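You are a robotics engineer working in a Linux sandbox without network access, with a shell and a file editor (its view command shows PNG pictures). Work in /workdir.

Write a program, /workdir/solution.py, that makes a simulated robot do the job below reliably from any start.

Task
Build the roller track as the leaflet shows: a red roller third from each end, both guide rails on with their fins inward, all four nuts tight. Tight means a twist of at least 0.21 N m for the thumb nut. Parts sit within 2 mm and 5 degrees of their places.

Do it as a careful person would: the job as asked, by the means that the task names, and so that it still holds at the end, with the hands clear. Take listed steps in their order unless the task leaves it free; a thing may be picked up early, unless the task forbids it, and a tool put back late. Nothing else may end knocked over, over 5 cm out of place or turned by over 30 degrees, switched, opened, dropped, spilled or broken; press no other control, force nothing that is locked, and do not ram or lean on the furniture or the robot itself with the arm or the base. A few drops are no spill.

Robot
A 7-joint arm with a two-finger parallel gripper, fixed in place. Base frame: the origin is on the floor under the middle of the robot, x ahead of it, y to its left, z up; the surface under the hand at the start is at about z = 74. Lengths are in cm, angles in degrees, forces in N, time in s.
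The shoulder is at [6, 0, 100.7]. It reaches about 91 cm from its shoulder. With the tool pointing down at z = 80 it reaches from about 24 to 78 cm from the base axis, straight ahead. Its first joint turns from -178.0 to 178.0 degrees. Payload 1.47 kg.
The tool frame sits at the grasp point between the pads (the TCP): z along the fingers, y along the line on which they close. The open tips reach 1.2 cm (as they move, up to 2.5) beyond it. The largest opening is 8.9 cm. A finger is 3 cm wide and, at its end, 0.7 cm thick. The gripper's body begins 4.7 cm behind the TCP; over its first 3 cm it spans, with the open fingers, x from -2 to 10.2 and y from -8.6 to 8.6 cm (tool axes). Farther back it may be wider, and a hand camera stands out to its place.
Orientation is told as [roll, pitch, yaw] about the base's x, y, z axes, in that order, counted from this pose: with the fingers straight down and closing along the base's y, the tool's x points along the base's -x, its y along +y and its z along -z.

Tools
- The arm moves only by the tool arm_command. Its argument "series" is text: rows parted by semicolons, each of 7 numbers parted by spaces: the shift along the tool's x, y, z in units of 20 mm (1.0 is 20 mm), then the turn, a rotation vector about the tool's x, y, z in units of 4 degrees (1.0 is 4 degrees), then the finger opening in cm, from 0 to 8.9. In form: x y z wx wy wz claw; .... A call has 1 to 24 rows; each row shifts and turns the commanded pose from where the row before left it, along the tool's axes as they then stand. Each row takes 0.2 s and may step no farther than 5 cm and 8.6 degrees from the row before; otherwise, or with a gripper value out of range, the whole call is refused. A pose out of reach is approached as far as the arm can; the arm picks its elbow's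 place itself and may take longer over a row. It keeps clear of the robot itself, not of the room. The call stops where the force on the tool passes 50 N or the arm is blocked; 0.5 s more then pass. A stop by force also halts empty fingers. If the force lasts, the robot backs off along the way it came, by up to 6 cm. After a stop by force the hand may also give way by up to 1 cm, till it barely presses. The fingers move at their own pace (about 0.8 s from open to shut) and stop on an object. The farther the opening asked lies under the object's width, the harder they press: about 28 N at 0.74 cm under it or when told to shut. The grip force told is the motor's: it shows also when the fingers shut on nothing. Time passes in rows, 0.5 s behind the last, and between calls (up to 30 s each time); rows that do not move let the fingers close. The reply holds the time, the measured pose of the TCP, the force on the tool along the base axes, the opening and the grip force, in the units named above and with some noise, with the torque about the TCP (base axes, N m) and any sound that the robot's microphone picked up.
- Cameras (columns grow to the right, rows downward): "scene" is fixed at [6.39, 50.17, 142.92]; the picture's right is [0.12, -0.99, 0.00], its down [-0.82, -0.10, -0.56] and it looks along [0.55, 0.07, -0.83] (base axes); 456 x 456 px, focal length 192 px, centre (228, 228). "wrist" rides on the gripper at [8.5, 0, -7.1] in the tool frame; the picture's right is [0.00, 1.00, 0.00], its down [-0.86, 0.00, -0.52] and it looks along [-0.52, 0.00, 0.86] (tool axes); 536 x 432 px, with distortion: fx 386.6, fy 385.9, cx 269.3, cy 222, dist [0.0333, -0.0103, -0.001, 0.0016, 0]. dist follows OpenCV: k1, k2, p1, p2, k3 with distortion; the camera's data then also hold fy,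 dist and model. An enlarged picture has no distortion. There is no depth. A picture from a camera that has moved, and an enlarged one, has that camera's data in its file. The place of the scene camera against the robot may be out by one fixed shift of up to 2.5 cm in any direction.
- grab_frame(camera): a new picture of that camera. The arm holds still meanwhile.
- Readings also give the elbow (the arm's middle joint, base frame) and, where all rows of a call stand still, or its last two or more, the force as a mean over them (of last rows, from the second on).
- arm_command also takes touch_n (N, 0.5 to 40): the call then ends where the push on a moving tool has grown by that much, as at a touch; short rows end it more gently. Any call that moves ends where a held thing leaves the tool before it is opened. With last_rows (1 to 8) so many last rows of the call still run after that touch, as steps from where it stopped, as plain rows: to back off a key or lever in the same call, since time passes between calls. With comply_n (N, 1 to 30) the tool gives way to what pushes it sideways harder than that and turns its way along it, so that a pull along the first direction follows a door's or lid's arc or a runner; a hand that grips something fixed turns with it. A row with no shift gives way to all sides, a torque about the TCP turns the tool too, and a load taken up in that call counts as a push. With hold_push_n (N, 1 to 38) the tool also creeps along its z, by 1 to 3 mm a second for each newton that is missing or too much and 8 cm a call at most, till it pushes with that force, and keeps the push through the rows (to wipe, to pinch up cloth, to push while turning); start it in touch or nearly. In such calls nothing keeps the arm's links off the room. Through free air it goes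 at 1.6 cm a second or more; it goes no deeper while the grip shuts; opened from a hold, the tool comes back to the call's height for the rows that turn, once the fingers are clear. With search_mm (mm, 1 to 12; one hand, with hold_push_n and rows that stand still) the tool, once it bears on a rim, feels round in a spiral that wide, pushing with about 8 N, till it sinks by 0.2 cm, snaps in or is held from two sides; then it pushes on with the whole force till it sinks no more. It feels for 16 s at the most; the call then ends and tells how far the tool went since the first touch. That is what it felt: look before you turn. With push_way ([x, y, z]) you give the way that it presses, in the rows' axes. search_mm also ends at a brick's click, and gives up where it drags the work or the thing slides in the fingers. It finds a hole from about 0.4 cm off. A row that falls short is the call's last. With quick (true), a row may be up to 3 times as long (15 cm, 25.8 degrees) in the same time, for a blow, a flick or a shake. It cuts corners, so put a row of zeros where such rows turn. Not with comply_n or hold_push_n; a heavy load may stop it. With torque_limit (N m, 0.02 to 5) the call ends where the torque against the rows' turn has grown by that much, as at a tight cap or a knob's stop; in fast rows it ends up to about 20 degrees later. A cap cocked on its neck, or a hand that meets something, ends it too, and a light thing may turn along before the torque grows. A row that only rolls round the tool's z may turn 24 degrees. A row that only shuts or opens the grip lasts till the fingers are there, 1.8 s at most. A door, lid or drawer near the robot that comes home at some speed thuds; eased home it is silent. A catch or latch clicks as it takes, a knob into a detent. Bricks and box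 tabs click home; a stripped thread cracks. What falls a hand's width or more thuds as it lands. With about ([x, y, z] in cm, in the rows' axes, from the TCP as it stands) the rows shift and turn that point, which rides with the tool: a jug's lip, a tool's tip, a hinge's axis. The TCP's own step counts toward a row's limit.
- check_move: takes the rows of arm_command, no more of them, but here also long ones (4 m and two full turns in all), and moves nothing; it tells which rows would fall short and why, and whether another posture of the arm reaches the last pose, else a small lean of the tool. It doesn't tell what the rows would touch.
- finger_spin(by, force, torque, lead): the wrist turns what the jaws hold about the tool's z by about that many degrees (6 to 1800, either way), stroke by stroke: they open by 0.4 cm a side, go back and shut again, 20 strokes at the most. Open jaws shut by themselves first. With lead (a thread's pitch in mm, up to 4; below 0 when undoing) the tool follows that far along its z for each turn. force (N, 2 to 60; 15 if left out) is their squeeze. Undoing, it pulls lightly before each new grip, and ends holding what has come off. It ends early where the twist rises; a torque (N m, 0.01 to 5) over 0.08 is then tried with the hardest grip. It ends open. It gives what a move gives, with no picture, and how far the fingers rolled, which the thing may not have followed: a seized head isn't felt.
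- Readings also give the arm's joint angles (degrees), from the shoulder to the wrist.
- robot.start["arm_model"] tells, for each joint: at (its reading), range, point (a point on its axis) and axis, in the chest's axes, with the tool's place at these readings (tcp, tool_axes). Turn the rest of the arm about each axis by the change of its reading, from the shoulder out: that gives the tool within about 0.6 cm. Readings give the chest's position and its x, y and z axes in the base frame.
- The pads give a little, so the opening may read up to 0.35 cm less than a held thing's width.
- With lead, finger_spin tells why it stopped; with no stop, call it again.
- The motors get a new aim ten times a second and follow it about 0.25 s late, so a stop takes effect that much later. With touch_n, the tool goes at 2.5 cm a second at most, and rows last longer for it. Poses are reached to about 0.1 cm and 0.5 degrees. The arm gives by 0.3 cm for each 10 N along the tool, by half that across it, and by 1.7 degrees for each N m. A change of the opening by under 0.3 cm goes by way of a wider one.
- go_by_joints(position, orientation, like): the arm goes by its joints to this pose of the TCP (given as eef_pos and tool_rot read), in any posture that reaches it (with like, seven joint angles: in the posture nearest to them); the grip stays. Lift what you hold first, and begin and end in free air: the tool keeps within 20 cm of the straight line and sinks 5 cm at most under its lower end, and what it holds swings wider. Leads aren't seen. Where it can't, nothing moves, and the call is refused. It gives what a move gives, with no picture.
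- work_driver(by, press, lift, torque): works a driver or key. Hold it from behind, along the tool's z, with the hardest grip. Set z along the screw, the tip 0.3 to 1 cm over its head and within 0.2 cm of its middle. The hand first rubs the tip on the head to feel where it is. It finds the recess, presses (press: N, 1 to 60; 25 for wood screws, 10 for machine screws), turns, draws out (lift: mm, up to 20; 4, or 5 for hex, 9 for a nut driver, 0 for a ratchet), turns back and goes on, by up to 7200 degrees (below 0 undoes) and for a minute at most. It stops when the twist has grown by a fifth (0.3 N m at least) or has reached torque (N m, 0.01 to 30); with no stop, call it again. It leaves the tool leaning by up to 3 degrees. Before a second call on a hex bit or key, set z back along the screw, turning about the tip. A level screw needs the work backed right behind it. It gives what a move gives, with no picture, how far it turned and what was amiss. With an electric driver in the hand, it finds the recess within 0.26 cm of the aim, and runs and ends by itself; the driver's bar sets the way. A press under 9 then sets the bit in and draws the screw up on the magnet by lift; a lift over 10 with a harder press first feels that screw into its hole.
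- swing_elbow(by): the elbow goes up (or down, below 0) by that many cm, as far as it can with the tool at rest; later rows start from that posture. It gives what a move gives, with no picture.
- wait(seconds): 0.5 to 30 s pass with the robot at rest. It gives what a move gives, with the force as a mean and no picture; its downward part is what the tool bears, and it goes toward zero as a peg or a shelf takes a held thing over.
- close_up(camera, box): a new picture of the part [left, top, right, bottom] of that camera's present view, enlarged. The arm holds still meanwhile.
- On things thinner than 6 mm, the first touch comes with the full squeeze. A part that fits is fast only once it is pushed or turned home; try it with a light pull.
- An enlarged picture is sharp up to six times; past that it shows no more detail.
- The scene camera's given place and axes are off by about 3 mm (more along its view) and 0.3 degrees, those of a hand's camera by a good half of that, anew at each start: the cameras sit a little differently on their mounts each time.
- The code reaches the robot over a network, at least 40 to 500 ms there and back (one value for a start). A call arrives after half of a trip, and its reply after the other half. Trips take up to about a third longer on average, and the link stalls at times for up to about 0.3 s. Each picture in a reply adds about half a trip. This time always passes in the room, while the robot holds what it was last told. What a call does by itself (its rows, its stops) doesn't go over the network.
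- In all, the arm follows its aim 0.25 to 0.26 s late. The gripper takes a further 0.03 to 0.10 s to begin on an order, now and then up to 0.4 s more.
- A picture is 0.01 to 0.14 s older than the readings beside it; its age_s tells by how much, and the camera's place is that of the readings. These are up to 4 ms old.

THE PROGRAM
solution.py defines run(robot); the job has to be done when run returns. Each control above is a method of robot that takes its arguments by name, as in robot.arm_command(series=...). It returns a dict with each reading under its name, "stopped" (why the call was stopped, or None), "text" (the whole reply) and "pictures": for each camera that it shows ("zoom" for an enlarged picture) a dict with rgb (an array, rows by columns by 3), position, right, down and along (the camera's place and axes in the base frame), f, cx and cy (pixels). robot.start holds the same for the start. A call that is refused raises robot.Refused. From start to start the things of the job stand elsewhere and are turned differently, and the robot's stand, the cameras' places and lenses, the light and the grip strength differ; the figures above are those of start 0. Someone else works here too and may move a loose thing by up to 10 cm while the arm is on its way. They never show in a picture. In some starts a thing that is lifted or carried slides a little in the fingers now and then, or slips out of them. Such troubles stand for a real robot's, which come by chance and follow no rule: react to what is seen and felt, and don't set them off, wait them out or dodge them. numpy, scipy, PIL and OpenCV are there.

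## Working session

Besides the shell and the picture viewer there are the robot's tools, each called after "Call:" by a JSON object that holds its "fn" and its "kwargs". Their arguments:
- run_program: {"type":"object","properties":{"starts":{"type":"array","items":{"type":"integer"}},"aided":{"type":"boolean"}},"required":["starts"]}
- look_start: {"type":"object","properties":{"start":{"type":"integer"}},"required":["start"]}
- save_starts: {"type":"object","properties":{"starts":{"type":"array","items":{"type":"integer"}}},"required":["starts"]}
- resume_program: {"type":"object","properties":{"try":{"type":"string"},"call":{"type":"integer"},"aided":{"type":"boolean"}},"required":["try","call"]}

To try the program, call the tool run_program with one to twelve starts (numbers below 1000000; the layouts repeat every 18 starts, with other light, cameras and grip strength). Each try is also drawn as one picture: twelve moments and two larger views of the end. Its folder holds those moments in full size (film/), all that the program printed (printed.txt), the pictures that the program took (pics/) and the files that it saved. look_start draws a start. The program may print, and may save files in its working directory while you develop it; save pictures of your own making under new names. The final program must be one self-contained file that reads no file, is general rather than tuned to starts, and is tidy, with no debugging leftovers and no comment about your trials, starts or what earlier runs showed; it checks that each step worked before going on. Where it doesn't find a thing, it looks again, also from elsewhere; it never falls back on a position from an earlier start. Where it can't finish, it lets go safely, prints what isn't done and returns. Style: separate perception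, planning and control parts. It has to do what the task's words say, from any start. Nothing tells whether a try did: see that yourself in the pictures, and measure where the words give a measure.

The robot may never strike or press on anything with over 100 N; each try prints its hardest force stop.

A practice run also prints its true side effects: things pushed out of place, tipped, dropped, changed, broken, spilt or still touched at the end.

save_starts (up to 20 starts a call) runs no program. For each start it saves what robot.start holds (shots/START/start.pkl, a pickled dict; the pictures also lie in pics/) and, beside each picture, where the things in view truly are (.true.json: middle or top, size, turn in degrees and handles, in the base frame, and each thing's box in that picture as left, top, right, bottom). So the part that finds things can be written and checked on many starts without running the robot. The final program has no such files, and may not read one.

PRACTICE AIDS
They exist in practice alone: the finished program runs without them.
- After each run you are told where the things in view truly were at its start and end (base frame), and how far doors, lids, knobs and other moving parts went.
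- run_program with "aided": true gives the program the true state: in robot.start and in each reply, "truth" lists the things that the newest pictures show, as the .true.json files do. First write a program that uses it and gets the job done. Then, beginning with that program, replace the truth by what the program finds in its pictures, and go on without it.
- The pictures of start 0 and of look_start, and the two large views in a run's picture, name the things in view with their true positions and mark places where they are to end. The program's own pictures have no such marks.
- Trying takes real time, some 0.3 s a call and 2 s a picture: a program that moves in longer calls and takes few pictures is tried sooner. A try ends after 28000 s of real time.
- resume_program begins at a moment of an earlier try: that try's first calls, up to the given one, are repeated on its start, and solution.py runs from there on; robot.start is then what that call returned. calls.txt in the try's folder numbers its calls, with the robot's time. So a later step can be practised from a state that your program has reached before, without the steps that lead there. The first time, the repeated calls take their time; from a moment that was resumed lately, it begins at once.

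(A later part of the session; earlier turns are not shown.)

```bash
cd /workdir/dev; sed -n 341,700p src/p2b_parts.py
```

```text
def still_there(part, view):
    return fit_part(part.kind, [view], [part.pose], np.multiply(part.kind.spread, 0.05), (3, 1.5))[1].support > 0.6


def squared_up(kind, held):
    """A part's pose in the tool's axes once the fingers have closed on it, given the one before."""
    way = held[1, :3] * kind.pinched
    way /= np.linalg.norm(way)
    pivot = apply(inverse(held), PADS[:3, 3])
    pivot -= way * (way @ (pivot - kind.core))
    rotation = Rotation.from_rotvec(np.cross(held[:3, :3] @ way, (0, 1, 0))).as_matrix() @ held[:3, :3]
    return pose(PADS[:3, 3] - rotation @ pivot, rotation)


def fit_held(kind, view, held):
    """Where the view shows a part in the tool's axes, given where it was; None if it is not there."""
    pads, reaches = view.tool @ PADS, (20, 10, 5, 2, 1.5)

    def guesses(pitches):
        return [pads @ pose((x, 0, 0), turn("y", pitch)) @ inverse(PADS) @ held
                for x, pitch in product((0, -0.7, 0.7), pitches)]

    placement, fit = fit_part(kind, [view], guesses([0]), np.multiply(kind.play, LEVEL), reaches, pads)
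    REC.note('held', kind.name, (inverse(view.tool) @ placement)[:3, 3], 'was', held[:3, 3], 'sup', fit.support)  #DEV
    if kind is not NUT:
        slid, better = fit_part(kind, [view], guesses([0, -8, 8]), kind.play, reaches, pads)
        REC.note('   free', (inverse(view.tool) @ slid)[:3, 3], 'rot', rotation_vector((inverse(view.tool) @ slid)[:3, :3] @ held[:3, :3].T), 'sup', better.support, 'dev', deviation(kind, slid, placement))  #DEV
        if deviation(kind, slid, placement) > 0.45 or fit.support < better.support - 0.2:
            placement, fit = slid, better
    return squared_up(kind, inverse(view.tool) @ placement) if fit.support > 0.55 else None


def seen_in_place(place, views):
    """Whether the views show the right part at the place; they tell its height less well than the rest."""
    kind = place.kind
    placement, fit = fit_part(kind, views, [place.pose], np.multiply(kind.spread, 0.2), (6, 3, 1.5))
    off = np.abs(apply(placement, kind.ends) - apply(place.pose, kind.ends)).max(axis=0)
    REC.note('check', place.name, len(views), 'sup', fit.support, 'off', off, kind.coloured(views[-1], placement))  #DEV
    return fit.support > 0.5 and np.all(off < (0.35, 0.35, 0.75)) and kind.coloured(views[-1], placement)


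def share_shown(kind, view, placement):
    return view.shows(apply(placement, kind.edges(view, placement).points)).mean()


def sharpness(kind, view, placement):
    """The share of the outline in view that stands out strongly, as a shadow's does not."""
    points, *_, shown = find_edges(view, kind.image(view), kind.edges(view, placement), placement, view.camera, 2.5,
                                   0.7 * kind.contrast, kind.alike)
    return len(points) / max(shown, 1)


def overlap(view, a, b):
    """The share of the pixels of two parts that they have in common."""
    first, second = (view.mask([apply(part.pose, solid) for solid in part.kind.solids], 0) for part in (a, b))
    return np.sum(first & second) / max(1, np.sum(first | second))


def deviation(kind, a, b):
    """How far apart two poses put a part, at the most; a roller may be either way round."""
    ends, others = apply(a, kind.ends), apply(b, kind.ends)
    ways = (others, others[::-1]) if kind in ROLLERS else (others,)
    return min(np.linalg.norm(ends - way, axis=1).max() for way in ways)


def find_leaflet(views, frame):
    """The pose of the leaflet that stands behind the frame, if the first view shows its foot."""
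    guesses = [rough @ pose(-np.array(LEAFLET.centre)) for rough in search(LEAFLET, views[0], frame[2, 3])
               if apply(inverse(frame), rough[:3, 3])[1] > WALL_OUTER + 4 and rough[:3, 1] @ frame[:3, 1] > 0.5]
    if not guesses:
        return None
    placement, fit = fit_part(LEAFLET, views, [guesses[0] @ pose((x, 0, 0)) for x in (-4, -2, 0, 2, 4)])
    return placement if fit.support > 0.4 else None


def bench_tint(views, frame):
    """The tint of the bare bench, as the strip in front of the frame has it."""
    strip = apply(frame, box(range(-12, 13), (-10, -11, -12, -13), (0,)))
    return np.median(np.concatenate([view.values(view.tint(), strip)[view.shows(strip)] for view in views]))


def free_bench(view, part, scene):
    """A function that tells how far points on the bench are from the nearest thing but the frame and this part."""
    plan = Plan.under([view], scene.bench, 0.15, limit=40)
    image, shown = plan.redraw(view, np.log(cv2.GaussianBlur(view.rgb, (0, 0), 1.0) + 12))
    slope = np.hypot(cv2.Sobel(image, -1, 1, 0), cv2.Sobel(image, -1, 0, 1)).max(axis=2) / (8 * plan.cell)
    own = plan.redraw(view, view.mask([apply(part.pose, solid) for solid in part.kind.solids + part.kind.covers], 3))[0]
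    apart = cv2.distanceTransform(np.uint8(own == 0), cv2.DIST_L2, 5) * plan.cell
    even = (slope < 0.45) | (apart < SHADOW_WIDTH)
    bare = shown & even & (np.abs(plan.redraw(view, view.tint())[0] - scene.tint) < 0.05)
    bare |= (apart < (0.8 if part.kind is NUT else 0.5)) | scene.over_frame(plan.points, 0.6)
    room = cv2.distanceTransform(np.uint8(bare), cv2.DIST_L2, 5) * plan.cell

    def distance(points):
        return cv2.remap(room, np.float32((points[None, :, :2] - plan.low) / plan.cell), None, cv2.INTER_LINEAR)[0]

    return distance


# ---- Rollers that have fallen onto the frame ---------------------------------

def resting_rollers(frame, seats, yaws):
    """The middles and directions with which a roller can lie on or by the frame, and on rollers seated at these x."""
    grid = box(np.arange(-80, 81) * SLOT_PITCH / 10, np.arange(-28, 29) * 0.4, np.radians(yaws))
    ways = np.c_[np.cos(grid[:, 2]), np.sin(grid[:, 2])]
    runs = np.array([0.8, 2, 3, 4, 4.8, 5.6, 6.0, 6.4], np.float32)
    radii = np.where(runs > ROLLER_HALF_BODY, PIN_RADIUS, ROLLER_RADIUS)
    in_slot = np.where(runs > ROLLER_HALF_BODY, SEAT_Z, FRAME_TOP + PIN_RADIUS)

    def axis_heights(end):
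        x, y = grid[:, :1] + end * runs * ways[:, :1], np.abs(grid[:, 1:2] + end * runs * ways[:, 1:])
        slotted = (np.abs(wrap(x - SLOT_X[0], SLOT_PITCH)) < SLOT_HALF_MOUTH) & (np.abs(x) < SLOT_X[-1] + 1)
        outside = (np.abs(x) > FRAME_HALF_LENGTH) | (y > WALL_OUTER)
        heights = np.select([outside, y < COMB_INNER, slotted & (y < WALL_INNER)],
                            [radii, FRAME_FLOOR + radii, in_slot], FRAME_TOP + radii)
        for seat in seats:
            rise = ((radii + ROLLER_RADIUS) ** 2 - (x - seat) ** 2) * (y < ROLLER_HALF_BODY)
            heights = np.maximum(heights, (rise > 0) * (SEAT_Z + np.sqrt(rise.clip(0))))
        return np.float32(heights)

    back, front = axis_heights(-1)[:, :, None], axis_heights(1)[:, None, :]
    slopes = (front - back) / (runs[:, None] + runs)
    levels = (back + slopes * runs[:, None]).reshape(len(grid), -1)
    directions = np.c_[ways, slopes.reshape(len(grid), -1)[np.arange(len(grid)), levels.argmax(axis=1)]]
    directions /= np.linalg.norm(directions, axis=1, keepdims=True)
    return apply(frame, np.c_[grid[:, :2], levels.max(axis=1)]), directions @ frame[:3, :3].T


def roller_pose(middle, direction):
    return pose(middle, turn("z", heading(direction)) @ turn("y", -np.degrees(np.arcsin(direction[2]))))


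def along_rollers(view, image, middles, directions, spots):
    """The image at spots that are given by their distances along and across each roller; 0 where it is not seen."""
    across = np.cross(directions, view.camera[:3, 3] - middles)
    across /= np.linalg.norm(across, axis=1, keepdims=True)
    values = []
    for run, offset in spots:
        pixels = np.round(view.project(middles + run * directions + offset * across)).astype(int)
        values.append(np.where(view.sees(pixels), image[pixels[:, 1] % view.height, pixels[:, 0] % view.width], np.nan))
    return np.array(values)


def pins_shown(view, middles, directions):
    """How many ends of each roller show a pin, as a spot that is paler than the body and than what lies beside it."""
    image, count = cv2.GaussianBlur(view.darkness(), (0, 0), 0.8), 0
    spots = np.array([(6.05, 0), (6.05, -0.6), (6.05, 0.6), (5.2, 0), (4.3, 0), (3.4, 0)])
    for end in (-1, 1):
        pin, *others = along_rollers(view, image, middles, directions, end * spots)
        count += np.nan_to_num(np.tanh(4 * (np.min(others, axis=0) - pin))).clip(0)
    return count


def outlined_roller(kind, views, frame, seats):
    """The pose of a roller on or by the frame, other than the seated ones, whose outline or pins all the views show."""
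    middles, directions = resting_rollers(frame, seats, range(0, 180, 3))
    sides, ends = list(product(np.linspace(-5.2, 5.2, 6), (-1, 1))), list(product((-1, 1), (-0.3, 0.3)))
    inner = [(run, 0.53 * side) for run, side in sides] + [(5.2 * end, offset) for end, offset in ends]
    outer = [(run, 0.9 * side) for run, side in sides] + [(6.2 * end, offset) for end, offset in ends]
    scores = 0
    for view in views:
        image = cv2.GaussianBlur(kind.image(view), (0, 0), 0.8)
        steps = np.subtract(*(along_rollers(view, image, middles, directions, spots) for spots in (inner, outer)))
        scores += np.nansum(np.tanh(2 * steps / kind.contrast), axis=0)
        scores += 4 * pins_shown(view, middles, directions)
    scores /= len(inner) * len(views)
    for seat in seats:
        local = apply(inverse(frame), middles) - (seat, 0, SEAT_Z)
        scores[(np.abs(local) < (0.5, 1.0, 0.5)).all(axis=1) & (np.abs(directions @ frame[:3, 0]) < 0.08)] = 0
    for _ in range(4):
        best = scores.argmax()
        guess = roller_pose(middles[best], directions[best])
        placement, fit = fit_part(kind, views, [guess], np.multiply(kind.spread, 0.4), (4, 2.5, 1.5))
        REC.note('outlined', apply(inverse(frame), placement[:3, 3]), heading(placement[:3, 0]) - heading(frame[:3, 0]), tilt(placement), 'score', scores[best], 'sup', fit.support, 'dev', deviation(kind, guess, placement), [kind.coloured(view, placement) for view in views])  #DEV
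        clear = fit.support > (0.6 if scores[best] > 0.9 else 0.84) and deviation(kind, guess, placement) < 1
        if clear and sum(not kind.coloured(view, placement) for view in views) < 2 \
                and all(deviation(kind, frame @ flat_pose(seat, 0, SEAT_Z, 90), placement) > 1.2 for seat in seats):
            return placement
        scores[np.linalg.norm(np.cross(middles - middles[best], directions[best]), axis=1) < 0.9] = 0
    return None


def covering_roller(views, frame, seats):
    """The pose of a black roller that lies on the seated ones, where it only shows by the pale teeth that it hides."""
    middles, directions = resting_rollers(frame, seats, [90])
    spots = list(product(np.linspace(-5.6, 5.6, 57), (-0.5, -0.25, 0, 0.25, 0.5)))
    scores = 0
    for view in views:
        tops = cv2.erode(view.mask([apply(frame, top) for top in frame_tops()], 0), np.ones((3, 3), np.uint8))
        green = view.rgb[..., 1]
        black = view.rgb.max(axis=2) < 0.5 * np.median(green[(tops > 0) & (view.fingers == 0)])
        scores += np.nansum(along_rollers(view, np.where(black, 1.0 * tops, -0.5), middles, directions, spots), axis=0)
    best = scores.argmax()
    REC.note('covering', apply(inverse(frame), middles[best]), directions[best, 2], scores[best])  #DEV
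    return roller_pose(middles[best], directions[best]) if scores[best] > 5 else None


def fallen_roller(kind, views, scene):
    """A roller that lies on the frame outside the filled places, if the views show one."""
    seats = [apply(inverse(scene.frame), place.pose[:3, 3])[0] for place in scene.filled if place.kind in ROLLERS]
    placement = outlined_roller(kind, views, scene.frame, seats)
    if placement is None and kind is BLACK_ROLLER:
        placement = covering_roller(views, scene.frame, seats)
    return None if placement is None else Part(kind, placement, 1.0)


# ---- What is known of the bench ----------------------------------------------

class Scene:
    """The frame, the leaflet, the loose parts where they were last seen, and the places that are filled."""

    def __init__(self, frame):
        self.frame, self.bench = frame, frame[2, 3]
        self.leaflet = self.tint = None
        self.parts, self.filled = [], []

    def walls(self, top=FRAME_TOP):
        return [Block(self.frame, span(FRAME_HALF_LENGTH), (side * COMB_INNER, side * WALL_OUTER), (0, top))
                for side in (-1, 1)]

    def board(self):
        return [] if self.leaflet is None else LEAFLET.blocks(self.leaflet)

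    def screens(self):
        return self.walls(FRAME_TOP - 0.2) + self.board()

    def obstacles(self, but=None):
        return self.board() + self.work(but)

    def work(self, but=None):
        blocks = self.walls()
        blocks += [Block(self.frame, (x, x), (y, y), (0, STUD_TOP - 0.3), 0.3)
                   for x in span(STUD_X) for y in span(STUD_Y)]
        blocks.append(Block(self.frame, span(FRAME_HALF_LENGTH), span(COMB_INNER), (0, FRAME_FLOOR)))
        for thing in self.parts + self.filled:
            if thing is not but:
                blocks += thing.kind.blocks(thing.pose)
        return blocks

    def over_frame(self, points, margin=0.0):
        local = np.abs(apply(inverse(self.frame), points))
        return (local[..., 0] < FRAME_HALF_LENGTH + margin) & (local[..., 1] < WALL_OUTER + margin)

    def in_wall(self, point):
        return any(wall.distance(point) < 0 for wall in self.walls())

    def loose(self, kind):
        return [part for part in self.parts if part.kind is kind]

    def forget(self, part):
        self.parts = [other for other in self.parts if other is not part]

    def replace(self, part, placement):
        self.forget(part)
        self.parts.append(part._replace(pose=placement))
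        return self.parts[-1]

    def has(self, place):
        return any(other is place for other in self.filled)

    def vacate(self, place):
        self.filled = [other for other in self.filled if other is not place]

    def update(self, view, kinds):
        """Takes in what the view shows of these kinds, and drops what it ought to show but does not."""
        self.parts = [part for part in self.parts if part.kind in kinds]
        for kind in kinds:
            for old in self.loose(kind):
                if share_shown(kind, view, old.pose) > 0.9:
                    self.forget(old)
            for new in self._sightings(kind, view):
                twins = [old for old in self.loose(kind) if self._coincide(old, new) or overlap(view, old, new) > 0.7]
                if all(old.sureness <= new.sureness + 0.1 for old in twins) \
                        and not any(self._in_line(place, new, view) for place in self.filled if place.kind is kind):
                    for old in twins:
                        self.forget(old)
                    self.parts.append(new)

    @staticmethod
    def _coincide(a, b, shifts=((0, 0, 0),), margin=0.4):
        """Whether two parts lie the same way, with the middle of b, shifted by one of the shifts, in a."""
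        middles = apply(b.pose, b.kind.centre) + shifts
        return abs(a.pose[:3, 0] @ b.pose[:3, 0]) > 0.97 * (a.kind is not NUT) \
            and min(block.distance(middles).min() for block in a.kind.blocks(a.pose)) < margin

    def _in_line(self, place, part, view):
        """Whether what was taken for a loose part is the one at the place, at a height that was misjudged."""
        ray = apply(part.pose, part.kind.centre) - view.camera[:3, 3]
        return self._coincide(place, part, np.outer(np.linspace(-4, 4, 81), ray / np.linalg.norm(ray)), 0.0)

    def _guesses(self, kind, view, rough, rotations):
        """Poses in line with a rough one, on the bench or in a rest, and on the frame where that is in line too."""
        eye, guesses = view.camera[:3, 3], []
        for rotation, floor in product(rotations, (self.bench, self.bench + kind.perch_z)):
            rotation = rough[:3, :3] @ rotation
            height = apply(kind.resting(np.r_[0, 0, floor], rotation), kind.centre)[2]
            height = max(height, self.bench + kind.rest_z)
            middle = eye + (rough[:3, 3] - eye) * (height - eye[2]) / (rough[2, 3] - eye[2])
            if not self.in_wall(middle) if floor == self.bench else self.over_frame(middle, 1.0):
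                guesses += [kind.centred(middle, rotation) @ pose((slide, 0, 0)) for slide in kind.slides]
        return [guess for guess in guesses if share_shown(kind, view, guess) > 0.3]

    def _sightings(self, kind, view):
        """The parts of a kind that the view shows: most lie level, but one that has fallen may lie anyhow."""
        upright = [turn("z", yaw) for yaw in kind.turns]
        spread = np.multiply(kind.spread, (1, 1, 0.1 if kind is NUT else 1, 1, 1, 1))
        for rough in search(kind, view, self.bench):
            guesses = self._guesses(kind, view, rough, upright)
            if not guesses:
                continue
            placement, fit = fit_part(kind, [view], guesses, spread * LEVEL)
            if kind in ROLLERS and not kind.coloured(view, placement):
                continue
            for upsets in ([], kind.upsets) if kind is RAIL else (kind.upsets,):
                if fit.support > 0.85 and kind.genuine(view, placement):
                    break
                fitter = sharpest_fit if kind is NUT else fit_part
                other, better = fitter(kind, [view], guesses + self._guesses(kind, view, rough, upsets), spread)
                needed = max(0.8, fit.support + 0.1) if kind is NUT else fit.support - 0.02
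                if better.support > needed and abs(other[2, 3] - self.bench - 3) < 4:
                    placement, fit = other, better
            shown, sharp = share_shown(kind, view, placement), sharpness(kind, view, placement)
            if kind is NUT and tilt(placement) > 20:
                clear = shown > 0.9 and sharp > (0.84 if self.over_frame(placement[:3, 3], 1.0) else 0.72)
            else:
                clear = shown > 0.4 and min(fit.support, sharp + 0.1) > (kind if shown > 0.9 else Kind).clarity
            if clear and kind.coloured(view, placement) and kind.genuine(view, placement):
                yield Part(kind, placement, shown * sharp)
```

```bash
cd /workdir/dev; cat src/p3_plan.py
```

```text
# =============================================================================
# Planning
# =============================================================================

SHOULDER = np.array([6.0, 0.0, 100.7])
WRIST_BACK, WRIST_ASIDE = 24.7, 7.6        # from the TCP to the wrist's middle joint
UPPER_ARM, FOREARM, FOREARM_KINK = 29.8, 35.1, 12.75
SAFE_HEIGHT = 10.5                 # of the TCP above the bench, at which the fingers clear all the work
CLUTTER_HEIGHT = 2.4               # of rests and loose parts
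LEANS = range(-20, 61, 5)          # of the hand at the bench; beyond these the camera or the wrist would touch
MOST_TWIST = 135                   # of the hand against the arm

FLOOR_GAP = 0.25                   # fingertips above what lies under them
FIN_GRIP_X = 8.0                   # near enough to the rail's end for the camera to see the hole
MOST_REPEATS = 3                   # of a grasp that does not work
RIGHTING_LEANS = (48, 41, 34)      # of the hand that lets go of a fallen rail, which then tips onto its plate

Grasp = namedtuple("Grasp", "tool opening cost release", defaults=[None])
Grasp.__doc__ = "How to take a part; `release` is the hand's lean to put it down with, if it cannot go on to its place."
Drag = namedtuple("Drag", "tool shift")


def places(frame):
    """The places to fill, stage by stage, in the leaflet's order."""
    def slots(kind, indices):
        return [Place(kind, frame @ flat_pose(SLOT_X[i], 0, SEAT_Z, 90), f"{kind.name} in slot {i + 1}")
                for i in indices]

    sides = {"near": -1, "far": 1}
    black = sorted(set(range(len(SLOT_X))) - set(RED_SLOTS), key=lambda i: abs(SLOT_X[i]))
    rails = [Place(RAIL, frame @ flat_pose(0, side * STUD_Y, FRAME_TOP, 90 + 90 * side), f"{name} guide rail")
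             for name, side in sides.items()]
    nuts = [Place(NUT, frame @ pose((end * STUD_X, side * STUD_Y, FRAME_TOP + RAIL_THICKNESS)), f"{name} {hand} nut")
            for name, side in sides.items() for hand, end in (("left", -1), ("right", 1))]
    return [slots(RED_ROLLER, RED_SLOTS), slots(BLACK_ROLLER, black), rails, nuts]


# ---- What the arm can do -----------------------------------------------------

def hand_rotation(camera_heading, lean=0.0):
    """The hand with its camera on the side of that heading, and its fingers leaning out towards it."""
    return turn("z", camera_heading + 180) @ turn("y", lean) @ HAND_DOWN


def bearing(point):
    return heading(point[:2] - SHOULDER[:2])


def lean_of(tool):
    return 180 - tilt(tool)


def twist(tool):
    """How far the camera's side of the hand is turned from pointing away from the robot."""
    return wrap(heading(tool[:3, 0]) - bearing(tool[:3, 3]))


def strain(tool):
    """A cost for the arm's posture: high with the wrist straight, infinite out of reach or with the wrist too low."""
    along = tool[:3, 2]
    wrist = tool[:3, 3] - WRIST_BACK * along - SHOULDER
    aside = wrist - along * (wrist @ along)
    wrist = wrist - WRIST_ASIDE * aside / np.linalg.norm(aside)
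    stretch = np.linalg.norm(wrist)
    hanging = lean_of(tool) > 52 and abs(twist(tool)) < 28 and tool[2, 3] < BENCH_Z + SAFE_HEIGHT
    if not 14 < stretch < 63.3 or abs(twist(tool)) > MOST_TWIST or hanging:
        return np.inf
    droop = np.degrees(np.arccos((FOREARM ** 2 + stretch ** 2 - UPPER_ARM ** 2) / (2 * FOREARM * stretch))
                       - np.arcsin(wrist[2] / stretch)) + FOREARM_KINK
    forearm = turn("z", heading(wrist)) @ turn("y", droop)[:, 0]
    bend = np.degrees(np.arccos(np.clip(forearm @ along, -1, 1)))
    sagging = max(0, lean_of(tool) - 45) * max(0, 65 - abs(twist(tool)))
    return max(0, 20 - bend) / 20 + (twist(tool) / 180) ** 2 + sagging / 400


def upright_posture(azimuth):
    return [azimuth, -20, 0, 120, 0, 50, 0]


def filled_box(solid, step):
    low, high = solid.min(axis=0), solid.max(axis=0)
    return box(*(np.linspace(a, b, int(np.ceil((b - a) / step)) + 1) for a, b in zip(low, high)))


@lru_cache(maxsize=None)
def hand_points(gap):
    """Points that fill the fingers, and points that fill the rest of the hand with its camera."""
    half = max(5.5, 4.15 + gap / 2)
    body = [box((-2, 2), span(half), (-4.7, -8)), box((-2, 10.2), (-5, 5), (-4.7, -12)),
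            box((-4.5, 4.5), (-6, 6), (-8, -26))]
    return (np.vstack([filled_box(solid, 0.5) for solid in finger_solids(gap)]),
            np.vstack([filled_box(solid, 2.0) for solid in body]))


def room(points, blocks):
    """The least distance between the points and the blocks."""
    middle = points.mean(axis=0)
    radius = np.linalg.norm(points - middle, axis=1).max()
    return min([block.distance(points).min() for block in blocks if block.distance(middle) < radius + 3], default=3.0)


def hand_room(tool, gap, blocks):
    fingers, body = (apply(tool, points) for points in hand_points(gap))
    return min(room(fingers, blocks), room(body, blocks) - 0.8)


def turning(start, goal):
    """How far the hand turns round the upright between two poses, by the way that does not wind up the wrist."""
    return twist(goal) - twist(start) + bearing(goal[:3, 3]) - bearing(start[:3, 3])


def route(start, goal, gap, scene):
    """Poses that lead to the goal above the work, clear of the leaflet, and without winding up the wrist."""
    safe = scene.bench + SAFE_HEIGHT
    first, last = (raised(end, max(0, safe - end[2, 3])) for end in (start, goal))
    shares = np.linspace(0, 1, 9)[1:-1]
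    clearances = [hand_room(between(first, last, share), gap, scene.board()) for share in shares]
    ends = min(hand_room(end, gap, scene.board()) for end in (first, last))
    if abs(turning(start, goal)) < 150 and min(clearances) > min(ends - 0.2, 1.5):
        return [first, last, goal]
    above = np.r_[scene.frame[:2, 3], max(first[2, 3], last[2, 3])]
    return [first, pose(above, hand_rotation(bearing(above) + (twist(start) + twist(goal)) / 2)), last, goal]


def level_path(start, goal, corners):
    """Poses, a short step apart, that lead by way of the corners from one pose to above the other."""
    spots = np.array([start[:3, 3], *corners, goal[:3, 3]])
    runs = np.cumsum(np.r_[0, np.linalg.norm(np.diff(spots[:, :2], axis=0), axis=1) + 1e-6])
    spin = turning(start, goal)
    unturned = swung(goal, -spin)
    angle = abs(spin) + np.linalg.norm(rotation_vector(start[:3, :3].T @ unturned[:3, :3]))
    return [pose([np.interp(share * runs[-1], runs, spots[:, axis]) for axis in (0, 1)] + [start[2, 3]],
                 swung(between(start, unturned, share), share * spin)[:3, :3])
            for share in np.linspace(0, 1, int(max(runs[-1] / 2, angle / 5)) + 2)]


def carrying_route(start, goal, kind, held, scene):
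    """Poses that take a part to above the goal, low over what lies under it, and a nut round the rollers."""
    corners = apply(scene.frame, box((-19, 19), (-11.5, 11.5), (0,)))
    detours = [[], [scene.frame[:3, 3]], [apply(scene.frame, (0, -9, 0))]]
    if kind is NUT:
        detours += [[corner] for corner in corners] + list(permutations(corners, 2))
    load = apply(held, filled_box(np.vstack(kind.solids + kind.covers), 1.0))

    def board_room(tool):
        tool = raised(tool, 3)
        return min(hand_room(tool, kind.width, scene.board()), room(apply(tool, load), scene.board()))

    def cost(path):
        exposure = sum(scene.over_frame(tool[:3, 3]) for tool in path) if kind is NUT else 0
        return len(path) + 3 * exposure + 1000 * max(0, needed - min(map(board_room, path[1::2])))

    needed = min(1.7, board_room(start), board_room(goal)) - 0.4
    path = min((level_path(start, goal, detour) for detour in detours), key=cost)
    fingers = [filled_box(solid, 1.0) for solid in finger_solids(kind.width)]
    points = np.vstack([load, *fingers, hand_points(kind.width)[1]])
    blocks, lifts = scene.work(), []
    for tool in path:
        placed = apply(tool, points)
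        placed = placed[placed[:, 2] < placed[:, 2].min() + 6]
        tops = np.max([block.top_near(placed, 1.5) for block in blocks], axis=0).clip(scene.bench + CLUTTER_HEIGHT)
        lifts.append(np.max(tops + kind.headroom - placed[:, 2]))
    path = [raised(tool, max(lifts[max(0, index - 1):index + 2])) for index, tool in enumerate(path)]
    return path[:1] + path


# ---- Where to look from ------------------------------------------------------

def camera_aimed_at(point, distance, rotation, mount):
    """The tool pose that puts the point in the middle of the picture."""
    return pose(point - rotation @ apply(mount, (0, 0, distance)), rotation)


def survey_pose(azimuth, radius=47, lean=38):
    return pose(SHOULDER + turn("z", azimuth) @ (radius, 0, 12), hand_rotation(azimuth, lean))


def viewpoint(point, distance, mount, scene, lean=22, swing=0):
    """A pose that shows the point from about that distance, lean and side, as the arm and the leaflet allow."""
    def cost(option):
        tool, other_lean = option
        return strain(tool) + abs(other_lean - lean) / 60 + max(0, 2 - hand_room(tool, OPEN, scene.board()))

    options = [(camera_aimed_at(point, distance, hand_rotation(bearing(point) + swing, other), mount), other)
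               for other in range(-8, 65, 6)]
    return min(options, key=cost)[0]


def side_viewpoints(part, mount, scene):
    """Two poses that show a part closely from sides as far apart as the arm and the leaflet allow."""
    middle, distance = apply(part.pose, part.kind.centre), 0.7 * part.kind.viewing_distance
    blocks, tools = scene.obstacles(), []
    for side in (-1, 1):
        options = (camera_aimed_at(middle, distance, hand_rotation(bearing(middle) + side * swing, lean), mount)
                   for lean, swing in product((0, 20, 40, 55), (80, 55, 30)))
        tools += [tool for tool in options if strain(tool) < np.inf and hand_room(tool, OPEN, blocks) > 1][:1]
    return tools


def margin_viewpoints(frame, mount):
    """Poses that show the bench behind the frame and in front of it."""
    return [camera_aimed_at(apply(frame, (0, y, 0)), 38, hand_rotation(heading(frame[:3, 1]), lean), mount)
            for y, lean in ((12, 30), (-8, 15))]


def frame_viewpoints(frame, mount):
    """Poses that show the frame from sides far enough apart to tell the error of the camera's mount."""
    ahead = heading(frame[:3, 1])
    return [camera_aimed_at(apply(frame, (x, y, FRAME_TOP)), distance, hand_rotation(ahead + swing, lean), mount)
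            for x, y, swing, lean, distance in ((0, 3, 0, 25, 32), (0, 3, 80, 0, 28), (-11, 3, 0, 0, 18),
                                                (11, 3, 0, 0, 18), (0, 3, -80, 0, 28))]


def inspection_viewpoints(frame, mount):
    """Poses that show what lies on the frame: from above, from both ends and from behind."""
    ahead = heading(frame[:3, 1])
    return [camera_aimed_at(apply(frame, (x, y, FRAME_TOP)), distance, hand_rotation(ahead + swing, lean), mount)
            for x, y, swing, lean, distance in ((0, -1.5, 0, 25, 36), (-2, 0, 80, 0, 34), (0, -3, 0, -8, 27),
                                                (2, 0, -80, 0, 34))]


def lookouts(frame):
    """Poses that show the bench round the frame: first the likely places, then nearer and wider ones."""
    middle = bearing(frame[:3, 3])
    return ([survey_pose(middle + swing) for swing in (0, 34, -34)]
            + [survey_pose(middle + swing, 42, 5) for swing in (-40, 0, 40)]
            + [survey_pose(middle + swing, 58, 30) for swing in (45, 15, -15, -45)])


def overview(frame, mount):
    """A pose that shows all the places."""
    return camera_aimed_at(apply(frame, (0, -1.5, FRAME_TOP)), 36, hand_rotation(heading(frame[:3, 1]), 25), mount)


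def mismatch(part, place):
    """How far the part would have to be turned round the upright."""
    return abs(wrap(heading(part.pose[:3, 0]) - heading(place.pose[:3, 0])))


def tries_at(part, tools):
    """Those of the tool poses that were at this part."""
    return [tool for tool in tools if part.kind.blocks(part.pose)[0].distance((tool @ PADS)[:3, 3]) < 2]


def choose_part(place, scene, failed):
    """A part that lies on the work, or else one that suits the place, is surely seen and has given no trouble."""
    def cost(part):
        if part.kind is NUT:
            effort = spacing(part.pose, place.pose)
        elif part.kind is RAIL:
            effort = mismatch(part, place) / 6 + 60 * (tilt(part.pose) > 35) - 25 * (part.pose[2, 3] - scene.bench)
        else:
            ends = apply(inverse(scene.frame), [part.pose[:3, 3], place.pose[:3, 3]])[:, 0]
            effort = spacing(part.pose, scene.frame) + 30 * (ends.prod() < 0)
        effort -= 100 * scene.over_frame(part.pose[:3, 3])
        return effort + (40 if part.kind is RAIL else 100) * (1 - part.sureness) + 20 * len(tries_at(part, failed))

    return min(scene.loose(place.kind), key=cost, default=None)


# ---- How to take hold --------------------------------------------------------

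def above_floor(tool, gap, floor):
    """The pose, raised if need be till its fingers end at the height `floor`."""
    return raised(tool, max(0, floor - apply(tool, finger_corners(gap))[:, 2].min()))


def finger_corners(gap):
    return np.vstack(finger_solids(gap))


def at_tip(point, rotation, x=0.0):
    """The tool pose that brings the end of the shut fingers, `x` off their middle, to the point."""
    return pose(point - rotation @ (x, 0, TIP), rotation)


def along_part(part, end):
    """The hand upright over the part, with its camera towards that end."""
    return part.pose[:3, :3] @ hand_rotation(90 - 90 * end)


def roller_grasps(part, scene):
    lying = raised(part.pose, max(0, scene.bench + ROLLER_RADIUS - part.pose[2, 3]))
    shifts, depths = (0, 1.5, -1.5, 3, -3), (0.6, 0.3, 0.15)
    for end, shift, lean, opening, depth in product((1, -1), shifts, (0, 15, 30), (2.4, 1.9), depths):
        rotation = along_part(part, end) @ turn("y", lean)
        tool = at_tip(apply(lying, (end * shift, 0, -depth)), rotation)
        cost = abs(shift) / 2 + lean / 10 + (2.4 - opening) + 5 * (0.6 - depth)
        yield Grasp(above_floor(tool, opening, scene.bench + 0.15), opening, cost)


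def rail_grasps(part, scene):
    return chain(fin_grasps(part) if tilt(part.pose) < 60 else (), plate_grasps(part) if tilt(part.pose) > 35 else ())


def fin_grasps(part):
    for end, lean, play in product((1, -1), (0, 6, -6, 12, -12, 18, -18), (0.6, 0.3)):
        opening = FIN_THICKNESS + 2 * play + round(1.6 * abs(np.sin(np.radians(lean))), 1)
        spot = apply(part.pose, (end * FIN_GRIP_X, FIN_Y, RAIL_THICKNESS + FLOOR_GAP))
        tool = at_tip(spot, along_part(part, end) @ turn("x", lean))
        yield Grasp(above_floor(tool, opening, spot[2]), opening, abs(lean) / 6 + 0.6 - play)


def plate_grasps(part):
    """A rail that has fallen over is taken by the upper edge of its plate; on the fin's side only its ends are bare."""
    up = np.sign(part.pose[2, 1])
    edge, runs = (RAIL_FRONT, (-13.4, 13.4)) if up > 0 else (RAIL_BACK, (0, -6, 6, -13.4, 13.4))
    for run, end, lean, play in product(runs, (1, -1), range(-42, 43, 6), (0.5, 0.3)):
        rotation = part.pose[:3, :3] @ turn("x", -90 * up) @ hand_rotation(90 - 90 * end) @ turn("x", lean)
        tool = at_tip(apply(part.pose, (run, edge - up * 0.65, RAIL_THICKNESS / 2)) + 0.65 * rotation[:, 2], rotation)
        opening = RAIL_THICKNESS + 2 * play + round(1.3 * abs(np.sin(np.radians(lean))), 1)
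        cost = 6 + abs(run) / 10 + (lean / 20) ** 2 + (lean_of(tool) / 25) ** 2 + 0.5 - play
        yield Grasp(above_floor(tool, opening, RAIL.underside(part.pose) + FLOOR_GAP), opening, cost, RIGHTING_LEANS[0])


@lru_cache(maxsize=None)
def nut_pinch(*states):
    """Where in the tool's axes to have a nut's head, and how far inside the pads that is.

    The states are pairs of the hand's lean and the nut's slant, at which the fingers must clear what the nut rests on.
    """
    xs, depths = np.linspace(-FINGER_HALF_WIDTH, FINGER_HALF_WIDTH, 61), []
    for lean, slant in states:
        gap = FLOOR_GAP if slant == lean == 0 else 0.16
        height = -NUT.underside(NUT.centred(np.zeros(3), turn("y", slant))) - gap
        corner = (FINGER_HALF_WIDTH + np.sign(lean) * xs) * abs(np.sin(np.radians(lean)))
        depths.append((height - corner) / np.cos(np.radians(lean)))
    depths = np.min(depths, axis=0)
    holds = np.minimum(depths, FINGER_HALF_WIDTH - np.abs(xs))
    best = np.argmax(holds - 0.01 * np.abs(xs))
    return np.array([xs[best], 0, TIP - depths[best]]), holds[best]


def nut_moves(slant, sense):
    """Leans at which to take and to release a nut, with the slant that this leaves and a cost.

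    Leaning the hand farther out turns the nut towards upright if `sense` is 1, and away from it if that is -1.  An
    upside-down nut goes on its edge first.  A nut that is let go nearly upright or on edge falls the rest of the way.
    """
    for lean, (goal, slack) in product(LEANS, ((0, 20), (90, 10), (180, 0))):
        release = int(np.clip(lean + sense * (slant - goal), LEANS[0], LEANS[-1]))
        left = slant - sense * (release - lean)
        if goal < slant + 45 and abs(left - goal) <= slack:
            yield lean, release, left, 3 + goal / 6 + (abs(lean) + abs(release)) / 16 + abs(left - goal) / 8


def nut_grasps(part, scene):
    middle, slant = apply(part.pose, NUT_HEAD), int(round(tilt(part.pose)))
    if slant % 180:
        ways = [(heading(part.pose[:3, 2]), 1), (heading(part.pose[:3, 2]) + 180, -1)]
    else:
        ways = [(bearing(middle) + swing, -1) for swing in range(-120, 121, 10)]
    for way, sense in ways:
        for lean, release, left, cost in nut_moves(slant, sense):
            head, hold = nut_pinch((lean, slant), (release, left))
            rotation = hand_rotation(way, lean)
            if slant == lean == 0:
                cost, release = 0, None
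            for play in (0.55, 0.3) * int(hold > 0.1):
                yield Grasp(pose(middle - rotation @ head, rotation), 2 * (NUT_RADIUS + play),
                            cost + (0.55 - play) + 4 * max(0, 0.5 - hold), release)


GRASPS = {RED_ROLLER: roller_grasps, BLACK_ROLLER: roller_grasps, RAIL: rail_grasps, NUT: nut_grasps}


def hover(tool, scene):
    return raised(tool, max(6.0, scene.bench + SAFE_HEIGHT - tool[2, 3]))


def working_strain(tool, scene):
    """The strain of a pose at the work, and of coming down to it."""
    return strain(tool) + strain(hover(tool, scene))


def bench_room(tool, gap, bare, scene):
    """The room on the bench round the part of the fingers that is as low as loose things are."""
    fingers = apply(tool, hand_points(gap)[0])
    return bare(fingers[fingers[:, 2] < max(scene.bench + 2, fingers[:, 2].min() + 0.1)]).min()


def choose_grasp(part, scene, blocks, bare=None, failed=(), wary=False, least=0.1):
    """The easiest grasp with room for the hand, unlike the failed ones.

    `bare` tells the room on the bench.  It can be misled by marks and shadows, so it rules a grasp out only if `wary`.
    """
    best = Grasp(None, None, np.inf)
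    for grasp in sorted(GRASPS[part.kind](part, scene), key=lambda grasp: grasp.cost):
        if grasp.cost >= best.cost:
            break
        repeats = sum((grasp.tool[:3, 1] @ tool[:3, 1]) ** 2 for tool in failed if spacing(tool, grasp.tool) < 1.2)
        cost = grasp.cost + working_strain(grasp.tool, scene) + 2 * repeats
        if cost >= best.cost or repeats > MOST_REPEATS - 0.5:
            continue
        space = seen = hand_room(grasp.tool, grasp.opening, blocks)
        if bare is not None and space >= least:
            seen = min(space, bench_room(grasp.tool, grasp.opening, bare, scene))
        cost += 3 * max(0, 0.7 - seen)
        if cost < best.cost and (seen if wary else space) >= least:
            best = grasp._replace(cost=cost)
    return best if best.tool is not None else None


def pressing_poses(part):
    """Upright poses in which the shut fingers rest on the part: on an upright rail, behind its fin or beyond it."""
    if part.kind is RAIL and tilt(part.pose) > 35:
        top = max(box((0,), (RAIL_BACK, RAIL_FRONT), (0, RAIL_THICKNESS)), key=part.pose[2, :3].dot)
        spots = [top + (x, 0, 0) for x in (0, -4, 4)]
    elif part.kind is RAIL:
        spots = [(x, y, RAIL_THICKNESS) for x, y in ((0, -0.68), (-13.2, 0.3), (13.2, 0.3), (-13.2, 0.9), (13.2, 0.9))]
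    else:
        spots = [(0, 0, NUT_HEIGHT if part.kind is NUT else ROLLER_RADIUS)]
    for spot, swing in product(spots, range(0, 360, 180 if part.kind is RAIL else 45)):
        yield at_tip(apply(part.pose, spot), hand_rotation(heading(part.pose[:3, 0]) + swing))


def choose_drag(part, scene, failed, earlier, bare=None):
    """The shortest slide under the fingertips that takes the part to where it can be grasped, unlike earlier ones."""
    blocks = scene.obstacles(but=part)
    body = filled_box(part.kind.solids[0], 0.7)
    spine = np.linspace(*part.kind.ends[[0, -1]], 12)

    def leeway(step):
        placement = shifted(part.pose, step)
        seen = np.inf if bare is None else bare(apply(placement, spine)).min() - part.kind.half_size[1] / 2
        return min(0.35, room(apply(placement, body), blocks), seen)

    tools = [tool for tool in pressing_poses(part)
             if working_strain(tool, scene) < np.inf and hand_room(tool, 0, blocks) > 0.05]
    tools.sort(key=lambda tool: sum(spacing(tool, other) < 1.5 for other in earlier))
    for length, swing in product((1, 1.5, 2, 3, 4, 6, 8, 11), (90, -90, 45, -45, 135, -135, 0, 180)):
        shift = turn("z", heading(part.pose[:3, 0]) + swing) @ (length, 0, 0)
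        steps = [shift * share for share in np.linspace(0, 1, int(length) + 2)]
        moved = part._replace(pose=shifted(part.pose, shift))
        if length < len(earlier) or min(map(leeway, steps)) < leeway(steps[0]) - 0.05 \
                or not choose_grasp(moved, scene, blocks, bare, failed, wary=True, least=0.6):
            continue
        for tool in tools:
            if all(hand_room(stop, 0, blocks) > 0.05 and strain(stop) < np.inf
                   for stop in (shifted(tool, step) for step in steps)):
                return Drag(tool, shift)
    return None if bare is None else choose_drag(part, scene, failed, earlier)


def brushing_shift(rail, failed):
    """The slide that takes off what lies on a rail: away from its fin first, then to and fro."""
    return turn("z", heading(rail.pose[:3, 0]) + 90 + 180 * len(tries_at(rail, failed))) @ (3.5, 0, 0)


def in_upright_reach(spot, scene):
    beyond = spot + turn("z", bearing(spot)) @ (1.0, 0, 0)
    return strain(hover(at_tip(beyond, hand_rotation(bearing(spot))), scene)) < np.inf


def easier(part, placement, grasp, scene, blocks):
    """Whether a nut that is put down at the pose can then be taken more easily than now by this grasp."""
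    spot, slant = np.r_[apply(placement, NUT_HEAD)[:2], scene.bench], 90 * round(tilt(placement) / 90)
    if slant == 0 and (tilt(part.pose) > 20 or in_upright_reach(spot, scene)):
        return True
    settled = NUT.resting(spot, turn("z", heading(placement[:3, 2])) @ turn("y", slant))
    following = choose_grasp(part._replace(pose=settled), scene, blocks, least=0.8)
    return following is not None and following.cost < min(grasp.cost - 2, slant / 6 if slant else np.inf)


def choose_resting_place(part, grasp, scene, bare):
    """The pose in which to put a nut down beside the frame, so that the next grasp is an easier one."""
    blocks, held, options = scene.obstacles(but=part), inverse(grasp.tool) @ part.pose, []
    for x, y in product(range(-24, 25, 3), (-13.5, -12, 12, 13.5, 15, 17, 19, 21)):
        spot = apply(scene.frame, (x, y, 0))
        space = min(bare(spot[None])[0], room(spot[None] + (0, 0, 0.5), blocks) + 1.5)
        drawback = max(0, 4.5 - space) + (y < 0) + 3 * (not in_upright_reach(spot, scene))
        for swing in range(-120, 121, 15) if space > 2.6 else ():
            placement = NUT.resting(spot, hand_rotation(bearing(spot) + swing, grasp.release) @ held[:3, :3])
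            tool = placement @ inverse(held)
            cost = drawback + working_strain(tool, scene) + spacing(tool, grasp.tool) / 20
            options.append((cost, placement, tool))
    for cost, placement, tool in sorted(options, key=lambda option: option[0]):
        if cost < np.inf and hand_room(tool, grasp.opening, blocks) > 1 \
                and bench_room(tool, grasp.opening, bare, scene) > 0.7 \
                and easier(part, placement, grasp, scene, blocks):
            return placement
    return None


def choose_righting_place(part, grasp, scene):
    """The pose in which to stand a fallen rail on the rollers, leaning towards upright, and the way it will tip."""
    up, blocks = np.sign(part.pose[2, 1]), scene.obstacles(but=part)
    held = squared_up(FALLEN_RAIL, inverse(grasp.tool) @ part.pose)

    def option(yaw, y, lean):
        along = (scene.frame @ flat_pose(0, 0, 0, yaw))[:3, :3]
        placement = RAIL.resting(apply(scene.frame, (0, y, FRAME_TOP)), along @ turn("x", up * (90 - lean)))
        tool = placement @ inverse(held)
        cost = working_strain(tool, scene) + abs(turning(grasp.tool, tool)) / 90 + abs(y) / 4 + up * lean / 10
        free = hand_room(raised(tool, 0.15), grasp.opening, blocks) > 0.1
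        return cost if free else np.inf, placement, up * along[:, 1]

    options = (option(*choice) for choice in product((0, 180), (0, -2, 2, -3.5, 3.5), RIGHTING_LEANS))
    cost, placement, way = min(options, key=lambda result: result[0])
    return (placement, way) if cost < np.inf else None


# ---- How to put down ---------------------------------------------------------

def on_stud(part, place):
    """Whether a nut lies level on the place's stud; with the stud in its hole, it looks alike either way up."""
    return part.kind is NUT and abs(part.pose[2, 2]) > 0.94 and spacing(part.pose, place.pose) < 0.4


def placing_pose(place, held, tool):
    """The tool pose that brings a part, held at `held` in the tool's axes, to the place."""
    if place.kind is NUT:
        rotation = hand_rotation(bearing(place.pose[:3, 3]))
        return pose(place.pose[:3, 3] - rotation @ held[:3, 3], rotation)
    yaws = (0, 180) if place.kind in ROLLERS else (0,)
    options = [place.pose @ flat_pose(0, 0, 0, yaw) @ inverse(held) for yaw in yaws]
    return min(options, key=lambda option: abs(twist(option)) + 0.01 * abs(twist(option) - twist(tool)))
```

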